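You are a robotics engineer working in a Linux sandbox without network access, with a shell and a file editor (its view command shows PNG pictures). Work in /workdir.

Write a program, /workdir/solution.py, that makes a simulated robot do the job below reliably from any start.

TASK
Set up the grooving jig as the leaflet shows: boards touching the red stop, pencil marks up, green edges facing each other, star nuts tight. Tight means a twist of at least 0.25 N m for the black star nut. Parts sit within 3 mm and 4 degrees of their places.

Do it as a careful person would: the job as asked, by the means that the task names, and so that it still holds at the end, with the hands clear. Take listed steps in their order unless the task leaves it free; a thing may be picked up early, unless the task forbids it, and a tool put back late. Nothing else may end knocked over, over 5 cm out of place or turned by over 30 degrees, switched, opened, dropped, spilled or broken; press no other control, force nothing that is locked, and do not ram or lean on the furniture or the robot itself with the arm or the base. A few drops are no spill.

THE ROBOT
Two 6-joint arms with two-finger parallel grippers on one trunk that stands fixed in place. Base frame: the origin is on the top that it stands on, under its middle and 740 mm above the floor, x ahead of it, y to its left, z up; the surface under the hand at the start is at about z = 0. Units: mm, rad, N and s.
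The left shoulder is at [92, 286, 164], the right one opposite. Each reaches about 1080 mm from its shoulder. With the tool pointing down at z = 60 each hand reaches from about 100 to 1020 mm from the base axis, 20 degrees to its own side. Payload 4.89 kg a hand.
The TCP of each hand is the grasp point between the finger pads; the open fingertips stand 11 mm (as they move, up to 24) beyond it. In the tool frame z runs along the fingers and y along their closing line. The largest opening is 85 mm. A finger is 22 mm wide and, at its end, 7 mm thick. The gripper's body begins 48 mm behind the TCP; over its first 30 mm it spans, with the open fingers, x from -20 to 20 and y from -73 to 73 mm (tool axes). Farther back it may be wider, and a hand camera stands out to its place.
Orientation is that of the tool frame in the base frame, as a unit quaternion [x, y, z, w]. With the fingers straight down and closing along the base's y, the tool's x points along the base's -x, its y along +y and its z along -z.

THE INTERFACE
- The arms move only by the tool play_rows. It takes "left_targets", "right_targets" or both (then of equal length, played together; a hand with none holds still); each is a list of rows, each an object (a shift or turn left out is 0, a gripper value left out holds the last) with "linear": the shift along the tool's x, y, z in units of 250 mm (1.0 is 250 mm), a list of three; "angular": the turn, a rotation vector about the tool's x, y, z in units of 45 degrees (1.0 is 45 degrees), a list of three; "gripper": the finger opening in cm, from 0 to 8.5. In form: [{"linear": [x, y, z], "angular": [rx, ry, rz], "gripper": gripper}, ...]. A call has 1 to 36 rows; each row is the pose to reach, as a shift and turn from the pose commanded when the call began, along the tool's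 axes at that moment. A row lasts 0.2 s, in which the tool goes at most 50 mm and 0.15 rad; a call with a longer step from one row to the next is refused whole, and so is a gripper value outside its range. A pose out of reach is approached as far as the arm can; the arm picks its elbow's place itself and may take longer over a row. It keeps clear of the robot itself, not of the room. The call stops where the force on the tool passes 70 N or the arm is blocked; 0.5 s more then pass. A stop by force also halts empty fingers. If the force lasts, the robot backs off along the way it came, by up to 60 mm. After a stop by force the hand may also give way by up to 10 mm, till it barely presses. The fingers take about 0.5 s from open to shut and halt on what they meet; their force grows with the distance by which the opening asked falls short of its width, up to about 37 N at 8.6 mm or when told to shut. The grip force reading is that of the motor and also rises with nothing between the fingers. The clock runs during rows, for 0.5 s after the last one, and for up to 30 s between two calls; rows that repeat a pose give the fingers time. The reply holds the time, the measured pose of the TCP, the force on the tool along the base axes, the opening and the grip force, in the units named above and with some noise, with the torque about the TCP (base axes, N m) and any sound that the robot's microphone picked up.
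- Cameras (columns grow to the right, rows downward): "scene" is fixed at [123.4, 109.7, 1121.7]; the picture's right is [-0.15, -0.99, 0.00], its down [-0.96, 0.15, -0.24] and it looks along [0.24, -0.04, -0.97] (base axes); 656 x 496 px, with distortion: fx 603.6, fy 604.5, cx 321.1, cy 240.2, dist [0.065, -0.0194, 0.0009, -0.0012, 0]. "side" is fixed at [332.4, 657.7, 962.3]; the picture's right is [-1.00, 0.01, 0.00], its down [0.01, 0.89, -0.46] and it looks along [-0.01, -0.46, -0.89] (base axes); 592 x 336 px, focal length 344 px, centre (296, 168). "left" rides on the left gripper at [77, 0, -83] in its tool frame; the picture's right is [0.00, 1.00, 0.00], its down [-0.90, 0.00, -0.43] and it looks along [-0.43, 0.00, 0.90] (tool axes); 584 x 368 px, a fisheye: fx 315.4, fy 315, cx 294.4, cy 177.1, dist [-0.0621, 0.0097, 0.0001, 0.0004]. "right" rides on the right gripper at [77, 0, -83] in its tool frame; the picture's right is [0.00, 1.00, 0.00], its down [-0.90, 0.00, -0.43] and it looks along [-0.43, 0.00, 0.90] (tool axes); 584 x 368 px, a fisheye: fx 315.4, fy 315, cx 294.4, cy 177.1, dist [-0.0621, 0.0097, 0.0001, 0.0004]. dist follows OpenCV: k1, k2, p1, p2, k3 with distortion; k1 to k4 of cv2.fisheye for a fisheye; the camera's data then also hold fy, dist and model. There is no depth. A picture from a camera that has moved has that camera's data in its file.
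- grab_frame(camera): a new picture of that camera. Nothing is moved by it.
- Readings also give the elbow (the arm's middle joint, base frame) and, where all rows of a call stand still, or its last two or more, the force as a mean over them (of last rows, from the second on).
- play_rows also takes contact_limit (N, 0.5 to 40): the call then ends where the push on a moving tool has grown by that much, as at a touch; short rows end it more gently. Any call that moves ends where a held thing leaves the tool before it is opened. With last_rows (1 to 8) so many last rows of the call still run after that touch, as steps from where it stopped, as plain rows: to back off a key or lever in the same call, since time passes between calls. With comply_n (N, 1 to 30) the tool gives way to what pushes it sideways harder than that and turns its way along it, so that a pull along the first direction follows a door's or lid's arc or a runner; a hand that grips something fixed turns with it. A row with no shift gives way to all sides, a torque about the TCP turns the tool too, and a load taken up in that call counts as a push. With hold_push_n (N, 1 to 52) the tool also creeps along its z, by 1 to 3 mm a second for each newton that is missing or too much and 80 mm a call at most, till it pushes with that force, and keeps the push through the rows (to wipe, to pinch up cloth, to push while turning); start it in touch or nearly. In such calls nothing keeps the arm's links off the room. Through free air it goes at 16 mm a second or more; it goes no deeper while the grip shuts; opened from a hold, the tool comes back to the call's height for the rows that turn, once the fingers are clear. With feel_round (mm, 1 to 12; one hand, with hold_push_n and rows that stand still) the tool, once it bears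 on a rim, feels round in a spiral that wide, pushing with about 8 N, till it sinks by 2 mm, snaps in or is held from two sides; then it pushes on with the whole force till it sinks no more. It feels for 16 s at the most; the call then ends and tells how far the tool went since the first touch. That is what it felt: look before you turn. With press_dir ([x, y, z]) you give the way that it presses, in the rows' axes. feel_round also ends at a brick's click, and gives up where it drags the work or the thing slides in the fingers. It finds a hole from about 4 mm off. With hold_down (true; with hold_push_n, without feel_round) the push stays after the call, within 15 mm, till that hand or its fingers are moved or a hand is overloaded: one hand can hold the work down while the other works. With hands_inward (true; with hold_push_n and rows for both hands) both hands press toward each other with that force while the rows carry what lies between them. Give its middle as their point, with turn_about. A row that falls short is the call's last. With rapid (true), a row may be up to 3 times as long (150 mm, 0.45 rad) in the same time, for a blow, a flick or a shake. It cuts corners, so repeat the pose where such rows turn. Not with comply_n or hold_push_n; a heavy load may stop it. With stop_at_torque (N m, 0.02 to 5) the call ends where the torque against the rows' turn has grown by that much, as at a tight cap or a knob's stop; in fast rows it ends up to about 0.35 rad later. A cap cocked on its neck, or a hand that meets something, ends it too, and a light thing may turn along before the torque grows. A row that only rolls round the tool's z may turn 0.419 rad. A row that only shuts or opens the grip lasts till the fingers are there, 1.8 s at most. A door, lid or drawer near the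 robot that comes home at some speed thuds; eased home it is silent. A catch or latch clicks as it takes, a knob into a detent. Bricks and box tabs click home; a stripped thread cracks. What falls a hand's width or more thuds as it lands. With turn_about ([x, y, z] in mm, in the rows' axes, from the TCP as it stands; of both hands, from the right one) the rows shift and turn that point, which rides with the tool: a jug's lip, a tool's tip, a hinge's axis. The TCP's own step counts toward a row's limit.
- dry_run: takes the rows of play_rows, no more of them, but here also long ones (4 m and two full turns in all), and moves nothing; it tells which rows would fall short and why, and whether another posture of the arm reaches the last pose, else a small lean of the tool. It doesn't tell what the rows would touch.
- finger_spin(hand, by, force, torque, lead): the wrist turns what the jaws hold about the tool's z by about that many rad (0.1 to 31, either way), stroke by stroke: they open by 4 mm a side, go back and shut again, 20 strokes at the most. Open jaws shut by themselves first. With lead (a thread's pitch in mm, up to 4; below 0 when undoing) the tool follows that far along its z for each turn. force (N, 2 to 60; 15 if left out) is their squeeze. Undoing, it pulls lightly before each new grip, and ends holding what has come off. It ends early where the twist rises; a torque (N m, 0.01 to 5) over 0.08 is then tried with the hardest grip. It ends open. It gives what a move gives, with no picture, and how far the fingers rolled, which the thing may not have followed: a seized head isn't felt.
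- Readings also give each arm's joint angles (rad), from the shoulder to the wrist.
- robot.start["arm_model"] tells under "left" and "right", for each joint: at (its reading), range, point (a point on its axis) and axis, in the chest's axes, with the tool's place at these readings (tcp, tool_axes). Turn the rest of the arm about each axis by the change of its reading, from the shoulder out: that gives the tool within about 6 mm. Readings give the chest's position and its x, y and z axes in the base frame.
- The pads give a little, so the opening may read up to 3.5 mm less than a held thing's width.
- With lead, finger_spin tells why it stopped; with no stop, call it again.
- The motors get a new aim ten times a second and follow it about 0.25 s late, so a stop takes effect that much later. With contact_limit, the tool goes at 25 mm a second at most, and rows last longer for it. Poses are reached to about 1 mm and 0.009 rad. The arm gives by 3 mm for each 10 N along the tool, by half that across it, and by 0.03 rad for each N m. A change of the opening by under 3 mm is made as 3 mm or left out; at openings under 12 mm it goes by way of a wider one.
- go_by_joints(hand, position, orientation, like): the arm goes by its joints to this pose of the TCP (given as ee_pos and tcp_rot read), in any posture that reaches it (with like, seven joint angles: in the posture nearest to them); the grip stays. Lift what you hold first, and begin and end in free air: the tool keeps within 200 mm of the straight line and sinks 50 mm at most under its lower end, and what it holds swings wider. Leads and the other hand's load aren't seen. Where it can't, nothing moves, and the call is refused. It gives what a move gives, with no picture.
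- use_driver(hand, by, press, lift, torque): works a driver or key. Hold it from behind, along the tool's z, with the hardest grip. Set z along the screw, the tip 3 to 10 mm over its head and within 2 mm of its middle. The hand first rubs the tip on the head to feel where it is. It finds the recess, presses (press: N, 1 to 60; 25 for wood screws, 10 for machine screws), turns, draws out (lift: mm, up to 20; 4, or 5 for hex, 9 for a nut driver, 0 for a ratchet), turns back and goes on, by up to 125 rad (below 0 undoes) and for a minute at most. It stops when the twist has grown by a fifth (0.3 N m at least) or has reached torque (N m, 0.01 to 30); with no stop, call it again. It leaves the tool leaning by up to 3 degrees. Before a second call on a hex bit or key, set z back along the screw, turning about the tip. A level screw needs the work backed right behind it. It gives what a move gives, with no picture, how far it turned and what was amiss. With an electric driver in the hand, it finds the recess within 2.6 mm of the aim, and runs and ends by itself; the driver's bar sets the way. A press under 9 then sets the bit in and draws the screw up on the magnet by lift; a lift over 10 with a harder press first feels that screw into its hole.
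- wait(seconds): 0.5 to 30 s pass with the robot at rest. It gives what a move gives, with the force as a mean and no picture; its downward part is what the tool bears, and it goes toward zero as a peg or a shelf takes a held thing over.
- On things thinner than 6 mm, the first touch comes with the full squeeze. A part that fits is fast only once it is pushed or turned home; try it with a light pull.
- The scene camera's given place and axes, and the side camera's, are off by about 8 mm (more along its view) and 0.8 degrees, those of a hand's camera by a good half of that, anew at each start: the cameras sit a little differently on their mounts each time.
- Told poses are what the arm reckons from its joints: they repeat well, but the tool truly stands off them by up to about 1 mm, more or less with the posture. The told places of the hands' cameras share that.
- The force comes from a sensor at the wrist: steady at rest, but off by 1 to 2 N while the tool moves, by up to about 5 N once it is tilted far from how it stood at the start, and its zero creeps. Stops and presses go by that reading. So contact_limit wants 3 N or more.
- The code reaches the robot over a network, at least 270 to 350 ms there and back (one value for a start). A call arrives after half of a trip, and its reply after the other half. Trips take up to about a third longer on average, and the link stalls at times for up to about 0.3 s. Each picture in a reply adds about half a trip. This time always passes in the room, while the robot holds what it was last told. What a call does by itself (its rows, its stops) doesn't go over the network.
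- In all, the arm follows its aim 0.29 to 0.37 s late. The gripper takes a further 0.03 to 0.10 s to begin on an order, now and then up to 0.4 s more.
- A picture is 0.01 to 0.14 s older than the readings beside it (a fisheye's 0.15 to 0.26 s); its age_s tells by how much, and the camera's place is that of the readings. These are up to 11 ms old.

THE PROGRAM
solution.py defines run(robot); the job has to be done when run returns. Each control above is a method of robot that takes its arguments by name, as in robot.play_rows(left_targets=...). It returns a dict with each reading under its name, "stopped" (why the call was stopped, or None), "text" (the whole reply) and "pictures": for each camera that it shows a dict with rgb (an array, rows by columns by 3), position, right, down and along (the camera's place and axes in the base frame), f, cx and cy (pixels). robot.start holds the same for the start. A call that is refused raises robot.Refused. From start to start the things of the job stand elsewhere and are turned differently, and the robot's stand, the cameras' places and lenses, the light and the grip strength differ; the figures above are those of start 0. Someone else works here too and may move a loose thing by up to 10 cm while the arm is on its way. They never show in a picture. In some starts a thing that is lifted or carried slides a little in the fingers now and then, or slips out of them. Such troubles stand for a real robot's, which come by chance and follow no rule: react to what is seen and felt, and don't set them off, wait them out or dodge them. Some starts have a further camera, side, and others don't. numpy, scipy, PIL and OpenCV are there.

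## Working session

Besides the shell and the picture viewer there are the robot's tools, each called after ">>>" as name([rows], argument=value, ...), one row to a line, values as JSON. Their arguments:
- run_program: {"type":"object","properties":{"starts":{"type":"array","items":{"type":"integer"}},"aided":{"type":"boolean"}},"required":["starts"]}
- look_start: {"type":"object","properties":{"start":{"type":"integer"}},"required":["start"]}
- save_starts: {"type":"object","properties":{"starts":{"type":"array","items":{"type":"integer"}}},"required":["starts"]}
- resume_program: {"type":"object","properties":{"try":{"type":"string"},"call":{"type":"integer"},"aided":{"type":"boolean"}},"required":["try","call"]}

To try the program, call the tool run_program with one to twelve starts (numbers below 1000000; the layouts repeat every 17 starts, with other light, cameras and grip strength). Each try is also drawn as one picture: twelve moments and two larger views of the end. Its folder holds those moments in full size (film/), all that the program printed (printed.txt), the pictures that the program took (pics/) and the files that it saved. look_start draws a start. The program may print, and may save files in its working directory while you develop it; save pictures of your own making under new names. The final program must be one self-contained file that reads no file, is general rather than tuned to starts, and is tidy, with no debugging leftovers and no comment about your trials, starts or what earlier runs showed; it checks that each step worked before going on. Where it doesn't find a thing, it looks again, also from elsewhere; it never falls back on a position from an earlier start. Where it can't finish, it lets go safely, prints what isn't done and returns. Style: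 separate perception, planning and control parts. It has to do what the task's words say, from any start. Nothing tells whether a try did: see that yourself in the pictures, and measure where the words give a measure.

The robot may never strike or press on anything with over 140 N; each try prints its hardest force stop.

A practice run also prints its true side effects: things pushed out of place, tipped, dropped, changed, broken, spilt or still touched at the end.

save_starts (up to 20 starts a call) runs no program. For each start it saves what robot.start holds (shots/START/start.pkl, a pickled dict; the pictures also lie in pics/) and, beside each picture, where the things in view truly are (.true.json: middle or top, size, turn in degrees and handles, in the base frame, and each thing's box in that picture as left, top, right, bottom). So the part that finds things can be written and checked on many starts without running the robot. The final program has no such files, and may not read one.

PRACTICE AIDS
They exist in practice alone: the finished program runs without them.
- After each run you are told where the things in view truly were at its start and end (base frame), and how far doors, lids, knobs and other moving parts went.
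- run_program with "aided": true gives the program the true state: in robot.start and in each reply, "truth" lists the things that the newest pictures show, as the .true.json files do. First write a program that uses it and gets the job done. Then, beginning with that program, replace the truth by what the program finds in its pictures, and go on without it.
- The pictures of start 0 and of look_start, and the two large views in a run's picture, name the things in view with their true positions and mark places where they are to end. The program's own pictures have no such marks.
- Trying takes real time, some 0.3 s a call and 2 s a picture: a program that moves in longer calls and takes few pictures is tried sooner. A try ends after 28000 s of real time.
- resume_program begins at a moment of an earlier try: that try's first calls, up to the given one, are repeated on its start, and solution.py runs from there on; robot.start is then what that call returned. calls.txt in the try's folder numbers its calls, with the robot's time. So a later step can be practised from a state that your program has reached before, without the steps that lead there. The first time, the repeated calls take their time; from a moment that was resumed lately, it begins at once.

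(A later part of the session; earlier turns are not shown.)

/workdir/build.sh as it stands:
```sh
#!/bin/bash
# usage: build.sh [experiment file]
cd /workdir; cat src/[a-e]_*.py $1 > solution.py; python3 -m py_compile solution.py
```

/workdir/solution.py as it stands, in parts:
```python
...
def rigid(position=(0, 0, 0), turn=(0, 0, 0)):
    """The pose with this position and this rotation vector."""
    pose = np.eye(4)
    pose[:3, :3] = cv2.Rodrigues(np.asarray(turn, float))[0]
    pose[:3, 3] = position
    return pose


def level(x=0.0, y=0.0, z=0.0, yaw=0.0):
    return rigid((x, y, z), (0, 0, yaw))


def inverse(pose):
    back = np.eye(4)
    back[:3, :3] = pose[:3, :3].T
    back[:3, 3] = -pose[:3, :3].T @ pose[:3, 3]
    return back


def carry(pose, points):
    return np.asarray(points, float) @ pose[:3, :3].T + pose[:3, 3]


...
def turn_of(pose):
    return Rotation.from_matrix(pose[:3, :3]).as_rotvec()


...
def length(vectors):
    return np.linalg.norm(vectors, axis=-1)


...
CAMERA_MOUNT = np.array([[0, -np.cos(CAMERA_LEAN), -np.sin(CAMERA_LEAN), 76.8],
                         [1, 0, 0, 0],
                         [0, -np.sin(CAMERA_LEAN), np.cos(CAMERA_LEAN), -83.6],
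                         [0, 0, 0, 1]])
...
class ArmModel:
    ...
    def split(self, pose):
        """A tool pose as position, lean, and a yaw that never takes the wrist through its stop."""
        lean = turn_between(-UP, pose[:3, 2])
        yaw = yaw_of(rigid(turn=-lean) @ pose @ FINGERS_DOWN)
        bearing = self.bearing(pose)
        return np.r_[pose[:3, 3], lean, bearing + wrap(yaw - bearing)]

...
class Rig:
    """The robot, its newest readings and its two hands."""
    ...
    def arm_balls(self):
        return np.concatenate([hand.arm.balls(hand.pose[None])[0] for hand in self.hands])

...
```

>>> run_program(starts=[1,7,36,40,51,3,14,32,16], aided=true)

```text
start 1: the program ran to its end; ended at 158 s after 76 calls; force stops 0; side effects: none; picture: runs/006_start1/film.png
truly, at the start (base frame, mm): penciled maple board middle [358.0, 136.0, 8.0], turned -5.0 degrees; walnut fence strip middle [269.0, 339.0, 8.0], turned -3.0 degrees; green-edged guide rail middle [391.0, -412.0, 6.0], turned -85.0 degrees; penciled maple board middle [371.0, 223.0, 8.0], turned 0.0 degrees; walnut fence strip middle [284.0, -341.0, 8.0], turned 0.0 degrees; green-edged guide rail middle [186.0, -538.0, 6.0], turned 101.0 degrees; wide washer middle [504.0, -59.0, 18.0], turned -86.0 degrees; wide washer middle [507.0, -103.0, 18.0], turned -86.0 degrees; wide washer middle [510.0, -147.0, 18.0], turned -86.0 degrees; wide washer middle [513.0, -191.0, 18.0], turned -86.0 degrees; black star nut middle [554.0, 44.0, 19.0], turned 87.0 degrees; black star nut middle [456.0, -99.0, 15.0], turned 34.0 degrees; black star nut middle [525.0, -406.0, 13.0], turned -177.0 degrees; black star nut middle [239.0, -408.0, 13.0], turned 90.0 degrees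; grooving jig leaflet middle [672.0, -117.0, 133.0], turned -91.0 degrees; hardware board middle [508.0, -125.0, 9.0], turned -86.0 degrees
truly, at the end (base frame, mm): penciled maple board middle [358.0, 136.0, 8.0], turned -5.0 degrees; walnut fence strip middle [269.0, 339.0, 8.0], turned -3.0 degrees; green-edged guide rail middle [391.0, -412.0, 6.0], turned -85.0 degrees; penciled maple board middle [371.0, 223.0, 8.0], turned 0.0 degrees; walnut fence strip middle [284.0, -341.0, 8.0], turned 0.0 degrees; green-edged guide rail middle [186.0, -538.0, 6.0], turned 101.0 degrees; wide washer middle [504.0, -59.0, 18.0], turned -86.0 degrees; wide washer middle [507.0, -103.0, 18.0], turned -86.0 degrees; wide washer middle [510.0, -147.0, 18.0], turned -86.0 degrees; wide washer middle [513.0, -191.0, 18.0], turned -86.0 degrees; black star nut middle [554.0, 44.0, 19.0], turned 87.0 degrees; black star nut middle [456.0, -99.0, 15.0], turned 34.0 degrees; black star nut middle [525.0, -406.0, 13.0], turned -177.0 degrees; black star nut middle [239.0, -408.0, 13.0], turned 90.0 degrees; pointed walnut brace middle [283.0, 727.0, 15.0], turned 0.0 degrees; pointed walnut brace middle [283.0, 760.0, 15.0], turned 0.0 degrees

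start 7: the program ran to its end; ended at 166 s after 84 calls; force stops 0; side effects: none; picture: runs/006_start7/film.png
truly, at the start (base frame, mm): penciled maple board middle [370.0, 143.0, 8.0], turned 0.0 degrees; walnut fence strip middle [316.0, 362.0, 8.0], turned 158.0 degrees; green-edged guide rail middle [328.0, -415.0, 6.0], turned 86.0 degrees; penciled maple board middle [373.0, 222.0, 8.0], turned 1.0 degrees; walnut fence strip middle [333.0, -350.0, 8.0], turned 3.0 degrees; green-edged guide rail middle [452.0, -551.0, 6.0], turned 67.0 degrees; wide washer middle [520.0, -67.0, 18.0], turned -88.0 degrees; wide washer middle [522.0, -111.0, 18.0], turned -88.0 degrees; wide washer middle [524.0, -155.0, 18.0], turned -88.0 degrees; wide washer middle [525.0, -199.0, 18.0], turned -88.0 degrees; black star nut middle [532.0, 55.0, 22.0], turned -55.0 degrees; black star nut middle [457.0, 65.0, 15.0], turned -68.0 degrees; black star nut middle [457.0, -276.0, 15.0], turned 58.0 degrees; black star nut middle [450.0, -135.0, 15.0], turned -175.0 degrees; grooving jig leaflet middle [679.0, -120.0, 133.0], turned -90.0 degrees; hardware board middle [523.0, -133.0, 9.0], turned -88.0 degrees
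truly, at the end (base frame, mm): penciled maple board middle [370.0, 143.0, 8.0], turned 0.0 degrees; walnut fence strip middle [316.0, 362.0, 8.0], turned 158.0 degrees; green-edged guide rail middle [328.0, -415.0, 6.0], turned 86.0 degrees; penciled maple board middle [373.0, 222.0, 8.0], turned 1.0 degrees; walnut fence strip middle [333.0, -350.0, 8.0], turned 3.0 degrees; green-edged guide rail middle [452.0, -551.0, 6.0], turned 67.0 degrees; wide washer middle [520.0, -67.0, 18.0], turned -88.0 degrees; wide washer middle [522.0, -111.0, 18.0], turned -88.0 degrees; wide washer middle [524.0, -155.0, 18.0], turned -88.0 degrees; wide washer middle [525.0, -199.0, 18.0], turned -88.0 degrees; black star nut middle [457.0, 65.0, 15.0], turned -68.0 degrees; black star nut middle [457.0, -276.0, 15.0], turned 58.0 degrees; black star nut middle [450.0, -135.0, 15.0], turned -175.0 degrees; pointed walnut brace middle [283.0, 727.0, 15.0], turned 0.0 degrees; pointed walnut brace middle [283.0, 760.0, 15.0], turned 0.0 degrees; pointed walnut brace middle [387.0, 727.0, 15.0], turned 0.0 degrees

start 36: the program ran to its end; ended at 176 s after 86 calls; force stops 0; side effects: none; picture: runs/006_start36/film.png
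truly, at the start (base frame, mm): penciled maple board middle [375.0, 235.0, 8.0], turned 0.0 degrees; walnut fence strip middle [292.0, 477.0, 8.0], turned 42.0 degrees; green-edged guide rail middle [366.0, -343.0, 6.0], turned 99.0 degrees; penciled maple board middle [455.0, 321.0, 8.0], turned -7.0 degrees; walnut fence strip middle [330.0, -258.0, 8.0], turned 1.0 degrees; green-edged guide rail middle [327.0, -486.0, 6.0], turned -125.0 degrees; wide washer middle [495.0, 46.0, 18.0], turned -90.0 degrees; wide washer middle [495.0, 2.0, 18.0], turned -90.0 degrees; wide washer middle [495.0, -42.0, 18.0], turned -90.0 degrees; wide washer middle [495.0, -86.0, 18.0], turned -90.0 degrees; black star nut middle [507.0, 172.0, 22.0], turned 169.0 degrees; black star nut middle [495.0, 94.0, 22.0], turned -90.0 degrees; black star nut middle [561.0, -284.0, 13.0], turned 69.0 degrees; black star nut middle [453.0, -192.0, 15.0], turned 169.0 degrees; grooving jig leaflet middle [671.0, 12.0, 133.0], turned -92.0 degrees; hardware board middle [495.0, -20.0, 9.0], turned -90.0 degrees
truly, at the end (base frame, mm): penciled maple board middle [375.0, 235.0, 8.0], turned 0.0 degrees; walnut fence strip middle [292.0, 477.0, 8.0], turned 42.0 degrees; green-edged guide rail middle [366.0, -343.0, 6.0], turned 99.0 degrees; penciled maple board middle [455.0, 321.0, 8.0], turned -7.0 degrees; walnut fence strip middle [330.0, -258.0, 8.0], turned 1.0 degrees; green-edged guide rail middle [327.0, -486.0, 6.0], turned -125.0 degrees; wide washer middle [495.0, 46.0, 18.0], turned -90.0 degrees; wide washer middle [495.0, 2.0, 18.0], turned -90.0 degrees; wide washer middle [495.0, -42.0, 18.0], turned -90.0 degrees; wide washer middle [495.0, -86.0, 18.0], turned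 -90.0 degrees; black star nut middle [507.0, 172.0, 22.0], turned 169.0 degrees; black star nut middle [495.0, 94.0, 22.0], turned -90.0 degrees; black star nut middle [561.0, -284.0, 13.0], turned 69.0 degrees; black star nut middle [453.0, -192.0, 15.0], turned 169.0 degrees; pointed walnut brace middle [283.0, 827.0, 15.0], turned 0.0 degrees; pointed walnut brace middle [387.0, 827.0, 15.0], turned 0.0 degrees

start 40: the program ran to its end; ended at 174 s after 84 calls; force stops 0; side effects: none; picture: runs/006_start40/film.png
truly, at the start (base frame, mm): penciled maple board middle [375.0, 135.0, 8.0], turned 0.0 degrees; walnut fence strip middle [403.0, 376.0, 8.0], turned 16.0 degrees; green-edged guide rail middle [308.0, -416.0, 6.0], turned 89.0 degrees; penciled maple board middle [370.0, 222.0, 8.0], turned 7.0 degrees; walnut fence strip middle [322.0, -349.0, 8.0], turned 1.0 degrees; green-edged guide rail middle [243.0, -557.0, 6.0], turned -155.0 degrees; wide washer middle [495.0, -54.0, 18.0], turned -90.0 degrees; wide washer middle [495.0, -98.0, 18.0], turned -90.0 degrees; wide washer middle [495.0, -142.0, 18.0], turned -90.0 degrees; wide washer middle [495.0, -186.0, 18.0], turned -90.0 degrees; black star nut middle [495.0, 58.0, 22.0], turned -90.0 degrees; black star nut middle [460.0, -1.0, 13.0], turned -24.0 degrees; black star nut middle [548.0, -166.0, 13.0], turned -174.0 degrees; black star nut middle [448.0, -76.0, 15.0], turned 7.0 degrees; grooving jig leaflet middle [679.0, -120.0, 133.0], turned -90.0 degrees; hardware board middle [495.0, -120.0, 9.0], turned -90.0 degrees
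truly, at the end (base frame, mm): penciled maple board middle [375.0, 135.0, 8.0], turned 0.0 degrees; walnut fence strip middle [403.0, 376.0, 8.0], turned 16.0 degrees; green-edged guide rail middle [308.0, -416.0, 6.0], turned 89.0 degrees; penciled maple board middle [370.0, 222.0, 8.0], turned 7.0 degrees; walnut fence strip middle [322.0, -349.0, 8.0], turned 1.0 degrees; green-edged guide rail middle [243.0, -557.0, 6.0], turned -155.0 degrees; wide washer middle [495.0, -54.0, 18.0], turned -90.0 degrees; wide washer middle [495.0, -98.0, 18.0], turned -90.0 degrees; wide washer middle [495.0, -142.0, 18.0], turned -90.0 degrees; wide washer middle [495.0, -186.0, 18.0], turned -90.0 degrees; black star nut middle [495.0, 58.0, 22.0], turned -90.0 degrees; black star nut middle [460.0, -1.0, 13.0], turned -24.0 degrees; black star nut middle [548.0, -166.0, 13.0], turned -174.0 degrees; black star nut middle [448.0, -76.0, 15.0], turned 7.0 degrees; pointed walnut brace middle [283.0, 727.0, 15.0], turned 0.0 degrees; pointed walnut brace middle [283.0, 760.0, 15.0], turned 0.0 degrees

start 51: the program ran to its end; ended at 165 s after 80 calls; force stops 0; side effects: none; picture: runs/006_start51/film.png
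truly, at the start (base frame, mm): penciled maple board middle [348.0, 324.0, 8.0], turned 0.0 degrees; walnut fence strip middle [348.0, 533.0, 8.0], turned -5.0 degrees; green-edged guide rail middle [292.0, -215.0, 6.0], turned 85.0 degrees; penciled maple board middle [363.0, 416.0, 8.0], turned -2.0 degrees; walnut fence strip middle [297.0, -145.0, 8.0], turned 2.0 degrees; green-edged guide rail middle [268.0, -301.0, 6.0], turned -84.0 degrees; wide washer middle [495.0, 146.0, 18.0], turned -90.0 degrees; wide washer middle [495.0, 102.0, 18.0], turned -90.0 degrees; wide washer middle [495.0, 58.0, 18.0], turned -90.0 degrees; wide washer middle [495.0, 14.0, 18.0], turned -90.0 degrees; black star nut middle [495.0, 258.0, 22.0], turned -90.0 degrees; black star nut middle [544.0, 157.0, 13.0], turned -175.0 degrees; black star nut middle [226.0, -359.0, 13.0], turned 172.0 degrees; black star nut middle [462.0, -241.0, 13.0], turned 145.0 degrees; grooving jig leaflet middle [679.0, 80.0, 133.0], turned -90.0 degrees; hardware board middle [495.0, 80.0, 9.0], turned -90.0 degrees
truly, at the end (base frame, mm): penciled maple board middle [348.0, 324.0, 8.0], turned 0.0 degrees; walnut fence strip middle [348.0, 533.0, 8.0], turned -5.0 degrees; green-edged guide rail middle [292.0, -215.0, 6.0], turned 85.0 degrees; penciled maple board middle [363.0, 416.0, 8.0], turned -2.0 degrees; walnut fence strip middle [297.0, -145.0, 8.0], turned 2.0 degrees; green-edged guide rail middle [268.0, -301.0, 6.0], turned -84.0 degrees; wide washer middle [495.0, 146.0, 18.0], turned -90.0 degrees; wide washer middle [495.0, 102.0, 18.0], turned -90.0 degrees; wide washer middle [495.0, 58.0, 18.0], turned -90.0 degrees; wide washer middle [495.0, 14.0, 18.0], turned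 -90.0 degrees; black star nut middle [495.0, 258.0, 22.0], turned -90.0 degrees; black star nut middle [544.0, 157.0, 13.0], turned -175.0 degrees; black star nut middle [226.0, -359.0, 13.0], turned 172.0 degrees; black star nut middle [462.0, -241.0, 13.0], turned 145.0 degrees; pointed walnut brace middle [283.0, 927.0, 15.0], turned 0.0 degrees; pointed walnut brace middle [387.0, 927.0, 15.0], turned 0.0 degrees

start 3: the program ran to its end; ended at 183 s after 86 calls; force stops 0; side effects: none; picture: runs/006_start3/film.png
truly, at the start (base frame, mm): penciled maple board middle [300.0, 336.0, 8.0], turned -2.0 degrees; walnut fence strip middle [307.0, 573.0, 8.0], turned -125.0 degrees; green-edged guide rail middle [325.0, -220.0, 6.0], turned 90.0 degrees; penciled maple board middle [375.0, 419.0, 8.0], turned 0.0 degrees; walnut fence strip middle [327.0, -161.0, 8.0], turned -1.0 degrees; green-edged guide rail middle [113.0, -235.0, 6.0], turned 34.0 degrees; wide washer middle [503.0, 136.0, 18.0], turned -88.0 degrees; wide washer middle [504.0, 92.0, 18.0], turned -88.0 degrees; wide washer middle [506.0, 48.0, 18.0], turned -88.0 degrees; wide washer middle [507.0, 4.0, 18.0], turned -88.0 degrees; black star nut middle [476.0, 253.0, 22.0], turned 14.0 degrees; black star nut middle [457.0, -40.0, 13.0], turned 136.0 degrees; black star nut middle [388.0, -282.0, 13.0], turned -173.0 degrees; black star nut middle [515.0, -212.0, 13.0], turned -166.0 degrees; grooving jig leaflet middle [670.0, 120.0, 133.0], turned -92.0 degrees; hardware board middle [505.0, 70.0, 9.0], turned -88.0 degrees
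truly, at the end (base frame, mm): penciled maple board middle [300.0, 336.0, 8.0], turned -2.0 degrees; walnut fence strip middle [307.0, 573.0, 8.0], turned -125.0 degrees; green-edged guide rail middle [325.0, -220.0, 6.0], turned 90.0 degrees; penciled maple board middle [375.0, 419.0, 8.0], turned 0.0 degrees; walnut fence strip middle [327.0, -161.0, 8.0], turned -1.0 degrees; green-edged guide rail middle [113.0, -235.0, 6.0], turned 34.0 degrees; wide washer middle [503.0, 136.0, 18.0], turned -88.0 degrees; wide washer middle [504.0, 92.0, 18.0], turned -88.0 degrees; wide washer middle [506.0, 48.0, 18.0], turned -88.0 degrees; wide washer middle [507.0, 4.0, 18.0], turned -88.0 degrees; black star nut middle [476.0, 253.0, 22.0], turned 14.0 degrees; black star nut middle [457.0, -40.0, 13.0], turned 136.0 degrees; black star nut middle [388.0, -282.0, 13.0], turned -173.0 degrees; black star nut middle [515.0, -212.0, 13.0], turned -166.0 degrees; pointed walnut brace middle [283.0, 927.0, 15.0], turned 0.0 degrees; pointed walnut brace middle [387.0, 927.0, 15.0], turned 0.0 degrees

start 14: the program ran to its end; ended at 176 s after 84 calls; force stops 0; side effects: none; picture: runs/006_start14/film.png
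truly, at the start (base frame, mm): penciled maple board middle [299.0, 386.0, 8.0], turned -1.0 degrees; walnut fence strip middle [330.0, 602.0, 8.0], turned -41.0 degrees; green-edged guide rail middle [378.0, -199.0, 6.0], turned 94.0 degrees; penciled maple board middle [325.0, 469.0, 8.0], turned 0.0 degrees; walnut fence strip middle [280.0, -106.0, 8.0], turned 3.0 degrees; green-edged guide rail middle [99.0, -266.0, 6.0], turned 27.0 degrees; wide washer middle [444.0, 199.0, 18.0], turned -90.0 degrees; wide washer middle [444.0, 155.0, 18.0], turned -90.0 degrees; wide washer middle [444.0, 111.0, 18.0], turned -90.0 degrees; wide washer middle [444.0, 67.0, 18.0], turned -90.0 degrees; black star nut middle [499.0, 176.0, 13.0], turned 91.0 degrees; black star nut middle [444.0, 247.0, 22.0], turned -90.0 degrees; black star nut middle [519.0, -152.0, 13.0], turned 154.0 degrees; black star nut middle [362.0, -288.0, 13.0], turned 149.0 degrees; grooving jig leaflet middle [629.0, 130.0, 133.0], turned -90.0 degrees; hardware board middle [444.0, 133.0, 9.0], turned -90.0 degrees
truly, at the end (base frame, mm): penciled maple board middle [299.0, 386.0, 8.0], turned -1.0 degrees; walnut fence strip middle [330.0, 602.0, 8.0], turned -41.0 degrees; green-edged guide rail middle [378.0, -199.0, 6.0], turned 94.0 degrees; penciled maple board middle [325.0, 469.0, 8.0], turned 0.0 degrees; walnut fence strip middle [280.0, -106.0, 8.0], turned 3.0 degrees; green-edged guide rail middle [99.0, -266.0, 6.0], turned 27.0 degrees; wide washer middle [444.0, 199.0, 18.0], turned -90.0 degrees; wide washer middle [444.0, 155.0, 18.0], turned -90.0 degrees; wide washer middle [444.0, 111.0, 18.0], turned -90.0 degrees; wide washer middle [444.0, 67.0, 18.0], turned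 -90.0 degrees; black star nut middle [499.0, 176.0, 13.0], turned 91.0 degrees; black star nut middle [444.0, 247.0, 22.0], turned -90.0 degrees; black star nut middle [519.0, -152.0, 13.0], turned 154.0 degrees; black star nut middle [362.0, -288.0, 13.0], turned 149.0 degrees

start 32: the program ran to its end; ended at 166 s after 82 calls; force stops 0; side effects: none; picture: runs/006_start32/film.png
truly, at the start (base frame, mm): penciled maple board middle [316.0, 192.0, 8.0], turned -3.0 degrees; walnut fence strip middle [259.0, 428.0, 8.0], turned -69.0 degrees; green-edged guide rail middle [243.0, -396.0, 6.0], turned 80.0 degrees; penciled maple board middle [325.0, 269.0, 8.0], turned 0.0 degrees; walnut fence strip middle [167.0, -305.0, 8.0], turned -6.0 degrees; green-edged guide rail middle [220.0, -498.0, 6.0], turned 75.0 degrees; wide washer middle [445.0, -4.0, 18.0], turned -90.0 degrees; wide washer middle [445.0, -48.0, 18.0], turned -90.0 degrees; wide washer middle [445.0, -92.0, 18.0], turned -90.0 degrees; wide washer middle [445.0, -136.0, 18.0], turned -90.0 degrees; black star nut middle [402.0, 113.0, 15.0], turned -84.0 degrees; black star nut middle [493.0, 102.0, 13.0], turned -3.0 degrees; black star nut middle [358.0, -305.0, 13.0], turned -128.0 degrees; black star nut middle [463.0, -313.0, 13.0], turned -118.0 degrees; grooving jig leaflet middle [629.0, -70.0, 133.0], turned -90.0 degrees; hardware board middle [445.0, -70.0, 9.0], turned -90.0 degrees
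truly, at the end (base frame, mm): penciled maple board middle [316.0, 192.0, 8.0], turned -3.0 degrees; walnut fence strip middle [259.0, 428.0, 8.0], turned -69.0 degrees; green-edged guide rail middle [243.0, -396.0, 6.0], turned 80.0 degrees; penciled maple board middle [325.0, 269.0, 8.0], turned 0.0 degrees; walnut fence strip middle [167.0, -305.0, 8.0], turned -6.0 degrees; green-edged guide rail middle [220.0, -498.0, 6.0], turned 75.0 degrees; wide washer middle [445.0, -4.0, 18.0], turned -90.0 degrees; wide washer middle [445.0, -48.0, 18.0], turned -90.0 degrees; wide washer middle [445.0, -92.0, 18.0], turned -90.0 degrees; wide washer middle [445.0, -136.0, 18.0], turned -90.0 degrees; black star nut middle [402.0, 113.0, 15.0], turned -84.0 degrees; black star nut middle [501.0, 72.0, 13.0], turned -3.0 degrees; black star nut middle [358.0, -305.0, 13.0], turned -128.0 degrees; black star nut middle [463.0, -313.0, 13.0], turned -118.0 degrees; pointed walnut brace middle [337.0, 777.0, 15.0], turned 0.0 degrees; pointed walnut brace middle [233.0, 777.0, 15.0], turned 0.0 degrees

start 16: the program ran to its end; ended at 156 s after 76 calls; force stops 0; side effects: none; picture: runs/006_start16/film.png
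truly, at the start (base frame, mm): penciled maple board middle [288.0, 234.0, 8.0], turned -4.0 degrees; walnut fence strip middle [327.0, 415.0, 8.0], turned -167.0 degrees; green-edged guide rail middle [262.0, -318.0, 6.0], turned 84.0 degrees; penciled maple board middle [394.0, 323.0, 8.0], turned -1.0 degrees; walnut fence strip middle [268.0, -244.0, 8.0], turned -2.0 degrees; green-edged guide rail middle [502.0, -486.0, 6.0], turned 30.0 degrees; wide washer middle [498.0, 36.0, 18.0], turned -91.0 degrees; wide washer middle [497.0, -8.0, 18.0], turned -91.0 degrees; wide washer middle [496.0, -52.0, 18.0], turned -91.0 degrees; wide washer middle [495.0, -96.0, 18.0], turned -91.0 degrees; black star nut middle [455.0, 123.0, 13.0], turned -60.0 degrees; black star nut middle [502.0, 226.0, 13.0], turned -137.0 degrees; black star nut middle [178.0, -352.0, 13.0], turned 32.0 degrees; black star nut middle [516.0, -205.0, 22.0], turned -66.0 degrees; grooving jig leaflet middle [665.0, -46.0, 133.0], turned -92.0 degrees; hardware board middle [496.0, -30.0, 9.0], turned -91.0 degrees
truly, at the end (base frame, mm): penciled maple board middle [288.0, 234.0, 8.0], turned -4.0 degrees; walnut fence strip middle [327.0, 415.0, 8.0], turned -167.0 degrees; green-edged guide rail middle [262.0, -318.0, 6.0], turned 84.0 degrees; penciled maple board middle [394.0, 323.0, 8.0], turned -1.0 degrees; walnut fence strip middle [268.0, -244.0, 8.0], turned -2.0 degrees; green-edged guide rail middle [502.0, -486.0, 6.0], turned 30.0 degrees; wide washer middle [498.0, 36.0, 18.0], turned -91.0 degrees; wide washer middle [497.0, -8.0, 18.0], turned -91.0 degrees; wide washer middle [496.0, -52.0, 18.0], turned -91.0 degrees; wide washer middle [495.0, -96.0, 18.0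], turned -91.0 degrees; black star nut middle [455.0, 123.0, 13.0], turned -60.0 degrees; black star nut middle [502.0, 226.0, 13.0], turned -137.0 degrees; black star nut middle [178.0, -352.0, 13.0], turned 32.0 degrees; black star nut middle [516.0, -205.0, 22.0], turned -66.0 degrees; pointed walnut brace middle [283.0, 827.0, 15.0], turned 0.0 degrees; pointed walnut brace middle [387.0, 827.0, 15.0], turned 0.0 degrees
```

```bash
cd /workdir; ls -la --time-style=full-iso runs/006*/pics.pkl
```

```text
-rw-r--r-- 1 agent agent 18090951 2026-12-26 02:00:20.059417407 +0000 runs/006_start1/pics.pkl
-rw-r--r-- 1 agent agent 20028750 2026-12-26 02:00:38.415418285 +0000 runs/006_start14/pics.pkl
-rw-r--r-- 1 agent agent 18091103 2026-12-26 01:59:51.919416062 +0000 runs/006_start16/pics.pkl
-rw-r--r-- 1 agent agent 20674859 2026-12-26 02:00:20.231417415 +0000 runs/006_start3/pics.pkl
-rw-r--r-- 1 agent agent 19382809 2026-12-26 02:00:14.943417162 +0000 runs/006_start32/pics.pkl
-rw-r--r-- 1 agent agent 20674679 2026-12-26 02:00:38.987418312 +0000 runs/006_start36/pics.pkl
-rw-r--r-- 1 agent agent 20028887 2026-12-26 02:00:59.815419308 +0000 runs/006_start40/pics.pkl
-rw-r--r-- 1 agent agent 19382983 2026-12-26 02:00:22.995417547 +0000 runs/006_start51/pics.pkl
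-rw-r--r-- 1 agent agent 20028899 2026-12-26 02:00:20.571417431 +0000 runs/006_start7/pics.pkl
```

```bash
cd /workdir
cat > src/b_percep.py <<'E'


# ======================================================================================
# Perception
# ======================================================================================

class Lens:
    """A hand's fisheye camera; `correction` is the shift, turn and zoom by which it is off its told place."""

    def __init__(self, data):
        self.focal = np.array([data["f"], data["fy"]], float)
        self.centre = np.array([data["cx"], data["cy"]], float)
        self.terms = np.array(data["dist"], float)
        self.correction = np.zeros(7)
        self.table_tint = None

    def bend(self, angle):
        square = angle * angle
        k1, k2, k3, k4 = self.terms
        return angle * (1 + square * (k1 + square * (k2 + square * (k3 + square * k4)))) * (1 + self.correction[6])

    def pixels(self, points):
        radius = np.hypot(points[..., 0], points[..., 1]) + 1e-9
        scale = self.bend(np.minimum(np.arctan2(radius, points[..., 2]), 1.6)) / radius
        return self.centre + self.focal * points[..., :2] * scale[..., None]

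    def rays(self, pixels):
        plane = (np.asarray(pixels, float) - self.centre) / self.focal
        radius = length(plane) + 1e-9
        angles = np.linspace(0, 1.5, 600)
        angle = np.interp(radius, self.bend(angles), angles)
        return np.concatenate([plane * (np.sin(angle) / radius)[..., None], np.cos(angle)[..., None]], -1)


class Picture:
    """A hand camera's picture, with what the robot itself hides in it."""

    def __init__(self, data, lens, gap, arm_balls):
        self.lens, self.gap, self.arm_balls = lens, gap, arm_balls
        self.told = np.eye(4)
        self.told[:3] = np.array([data["right"], data["down"], data["along"], data["position"]], float).T
        self.told[:3, :3] = Rotation.from_matrix(self.told[:3, :3]).as_matrix()
        self.tool = self.told @ inverse(CAMERA_MOUNT)
        self.rgb = np.asarray(data["rgb"], np.float32)
        self.hidden = None

    @property
    def pose(self):
        return self.told @ rigid(self.lens.correction[:3], self.lens.correction[3:6])

    @property
    def eye(self):
        return self.pose[:3, 3]

    def project(self, points):
        return self.lens.pixels(carry(inverse(self.pose), points))

    def rays(self, pixels):
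        return self.lens.rays(pixels) @ self.pose[:3, :3].T

    def on_level(self, pixels, height):
        rays = self.rays(pixels)
        return self.eye + rays * ((height - self.eye[2]) / np.minimum(rays[..., 2], -1e-3))[..., None]


def sample(image, pixels, outside=0.0):
    """The image's values at these pixels, of any shape."""
    flat = np.asarray(pixels, np.float32).reshape(-1, 2)
    count = len(flat)
    grid = np.pad(flat, ((0, -count % 1024 if count else 1024), (0, 0))).reshape(-1, 1024, 2)
    values = cv2.remap(image, grid, None, cv2.INTER_LINEAR, borderValue=(outside,) * 4)
    return values.reshape((-1,) + image.shape[2:])[:count].reshape(np.shape(pixels)[:-1] + image.shape[2:])
E
cat > data.py <<'E'
import pickle,glob,importlib,numpy as np
import solution as S
np.set_printoptions(precision=3,suppress=True,linewidth=200)
RUNS=sorted(glob.glob('/workdir/runs/006_start*'))+['/workdir/runs/005_start8','/workdir/runs/005_start9']
def load(d):
    P,T=pickle.load(open(d+'/pics.pkl','rb'))
    s=int(d.split('start')[-1]); st=pickle.load(open(f'/workdir/shots/{s%17}/start.pkl','rb'))
    class R: start=st
    rig=S.Rig(R); pics=[]
    for p in P:
        rig.reply=p['read']; h=rig.hands[p['hand']=='right']
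        q=S.Picture(p,h.lens,h.gap,rig.arm_balls()); q.tag=p['tag']; q.hand=p['hand']; q.read=h.pose; pics.append(q)
    return s,rig,pics,[t for t in T if t['centre'][1]<680]
E
./build.sh; python3 - <<'E'
from data import *
from solution import *
D=[]
for d in RUNS:
    s,rig,pics,T=load(d)
    for p in pics:
        E=inverse(p.read)@p.tool; D.append(np.r_[E[:3,3],turn_of(E)*1000])
    for hand in('left','right'):
        out=[]
        def col(p,X):
            c=np.median(sample(p.rgb,p.project(X)),0); return np.array([c.mean(),100*np.log(c[0]/c[1]),100*np.log(c[1]/c[2])])
        hb=np.mean([t['centre'] for t in T if t['name']=='wide washer'],0)
        g=np.mgrid[-30:30:5,-60:60:5,0:1].reshape(3,-1).T
        C=[col(p,g+(hb[0]-170,hb[1],18)) for p in pics if p.tag=='cal' and p.hand==hand]
        Tb=[col(p,g*(.4,1,1)+(hb[0]-310,hb[1],0)) for p in pics if p.tag=='cal' and p.hand==hand][:3]
        o=f'{s} {hand[0]} base {np.mean(C,0).round()}+-{np.std(C,0).round()} table {np.mean(Tb,0).round()}+-{np.std(Tb,0).round()}'
        for w in('maple','strip','rail'):
            for t in T:
                if w in t['name']:
                    ps=[p for p in pics if p.tag=='part' and p.hand==hand and length(p.tool[:2,3]-t['centre'][:2])<40]
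                    if ps: o+=f" {w} {(col(ps[0],g*(.2,.1,1)+t['centre']+(0,0,7))-np.mean(Tb,0)*(0,1,1)).round()}"; break
        print(o.replace('. ',' ').replace('.]',']'))
D=np.array(D); print(D.mean(0),D.std(0),abs(D).max(0))
E
```

```text
1 l base [121  18  34]+-[16  1  1] table [73 nan nan]+-[51 nan nan] maple [182  nan  nan]
1 r base [141  17  34]+-[14  0  1] table [83 nan nan]+-[59 nan nan] rail [140  nan  nan]
14 l base [132  11  20]+-[6 0 1] table [77 nan nan]+-[55 nan nan] strip [67 nan nan]
14 r base [145  15  24]+-[11  1  1] table [80 nan nan]+-[57 nan nan] strip [78 nan nan] rail [128  nan  nan]
16 l base [145  11  25]+-[15  0  1] table [87 nan nan]+-[62 nan nan] maple [212  nan  nan]
16 r base [167   8  23]+-[14  0  1] table [102  nan  nan]+-[72 nan nan] rail [167  nan  nan]
3 l base [154  17  41]+-[13  0  2] table [86 nan nan]+-[61 nan nan] maple [198  nan  nan] strip [80 nan nan]
3 r base [138  14  33]+-[19  0  2] table [88 nan nan]+-[63 nan nan] strip [86 nan nan] rail [151  nan  nan]
32 l base [142  13  33]+-[15  1  2] table [90 nan nan]+-[63 nan nan] maple [199  nan  nan]
32 r base [134  17  41]+-[7 0 1] table [74 nan nan]+-[52 nan nan]
36 l base [143  13  24]+-[19  0  2] table [92 nan nan]+-[65 nan nan] maple [206  nan  nan]
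36 r base [134  12  23]+-[17  1  1] table [86 nan nan]+-[61 nan nan] strip [74 nan nan] rail [143  nan  nan]
40 l base [107   7  24]+-[8 1 1] table [61 nan nan]+-[43 nan nan] maple [148  nan  nan] strip [61 nan nan]
40 r base [151  13  26]+-[9 0 1] table [88 nan nan]+-[62 nan nan]
51 l base [123  16  32]+-[9 1 1] table [70 nan nan]+-[50 nan nan] maple [156  nan  nan] strip [67 nan nan]
51 r base [137  13  29]+-[14  0  1] table [77 nan nan]+-[55 nan nan] strip [70 nan nan] rail [135  nan  nan]
7 l base [124   9  26]+-[18  1  1] table [81 nan nan]+-[58 nan nan] maple [171  nan  nan]
7 r base [156  12  28]+-[13  0  1] table [86 nan nan]+-[61 nan nan] rail [166  nan  nan]
8 l base [130  21  40]+-[27  1  2] table [96 nan nan]+-[68 nan nan] maple [183  nan  nan] strip [75 nan nan]
8 r base [132  12  27]+-[24  1  2] table [92 nan nan]+-[65 nan nan]
9 l base [108  13  27]+-[15  1  1] table [72 nan nan]+-[51 nan nan]
9 r base [127  12  28]+-[11  1  1] table [72 nan nan]+-[51 nan nan]
[ 0.14   0.013 -0.064 -0.128 -0.681  0.21 ] [0.294 0.233 0.239 1.362 1.375 1.11 ] [1.104 0.576 0.778 4.701 4.803 2.929]<stdin>:11: RuntimeWarning: invalid value encountered in scalar divide
```

```bash
cd /workdir; python3 - <<'E'
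from data import *
from solution import *
M={}
for d in RUNS:
    s,rig,pics,T=load(d)
    for hand in('left','right'):
        def col(p,X):
            c=np.median(sample(p.rgb,p.project(X)),0); return np.array([100*np.log(c.mean()),100*np.log(c[0]/c[1]),100*np.log(c[1]/c[2])])
        hb=np.mean([t['centre'] for t in T if t['name']=='wide washer'],0)
        g=np.mgrid[-30:30:5,-60:60:5,0:1].reshape(3,-1).T
        p=[p for p in pics if p.tag=='cal' and p.hand==hand][0]
        tb=col(p,g*(.4,1,1)+(hb[0]-310,hb[1],0))
        M.setdefault('table',[]).append(tb)
        M.setdefault('base',[]).append(col(p,g+(hb[0]-170,hb[1],18))-tb)
        r,gg,b=p.rgb.transpose(2,0,1)+1
        m=(np.log(r/gg)>0.7)&(r>70); c=np.median(p.rgb[m],0); M.setdefault('red',[]).append(np.array([100*np.log(c.mean()),100*np.log(c[0]/c[1]),100*np.log(c[1]/c[2])])-tb)
        for t in T:
            w=t['name'].split()[-1]
            if w in('board','strip','rail','nut') and 'hard' not in t['name']:
                ps=[p for p in pics if p.tag==('nut' if w=='nut' else 'part') and p.hand==hand and length(p.tool[:2,3]-t['centre'][:2])<40]
                for p in ps:
                    yaw=np.radians(t['yaw']); F=level(*t['centre'],yaw)
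                    c=col(p,carry(F,g*(.15,.1,1)+(0,0,7)))
                    tl=100*np.log(np.median(p.rgb[:200,60:-60].mean(2)[abs(100*np.log((p.rgb[:200,60:-60,0]+1)/(p.rgb[:200,60:-60,2]+1))-tb[1]-tb[2])<8]))
                    M.setdefault(w,[]).append(c-(tl,tb[1],tb[2]))
                    if w=='rail':
                        r,gg,b=p.rgb.transpose(2,0,1)+1
                        m=(np.log(r/gg)<-0.3)&(gg>60)&(gg>b*1.2); c=np.median(p.rgb[m],0); M.setdefault('green',[]).append(np.array([100*np.log(c.mean()),100*np.log(c[0]/c[1]),100*np.log(c[1]/c[2])])-(tl,tb[1],tb[2]))
for k,v in M.items(): v=np.array(v); print(k,len(v),v.mean(0).round(),v.min(0).round(),v.max(0).round())
E
```

```text
table 22 [481.  -3.  -3.] [449. -11. -13.] [503.   5.   9.]
base 22 [27. 15. 30.] [20. 14. 27.] [34. 17. 32.]
red 22 [-29.  93.  30.] [-41.  89.  26.] [-21. 100.  35.]
board 17 [53. 10. 18.] [48.  9. 17.] [59. 13. 20.]
nut 126 [-73.   2.   5.] [-119.   -1.   -2.] [  4.  30. 124.]
rail 7 [24. 26. 42.] [21. 25. 40.] [31. 26. 44.]
green 7 [-18. -52.  46.] [-23. -60.  41.] [-15. -46.  51.]
strip 9 [-39.  30.  20.] [-48.  28.  18.] [-27.  32.  21.]
```

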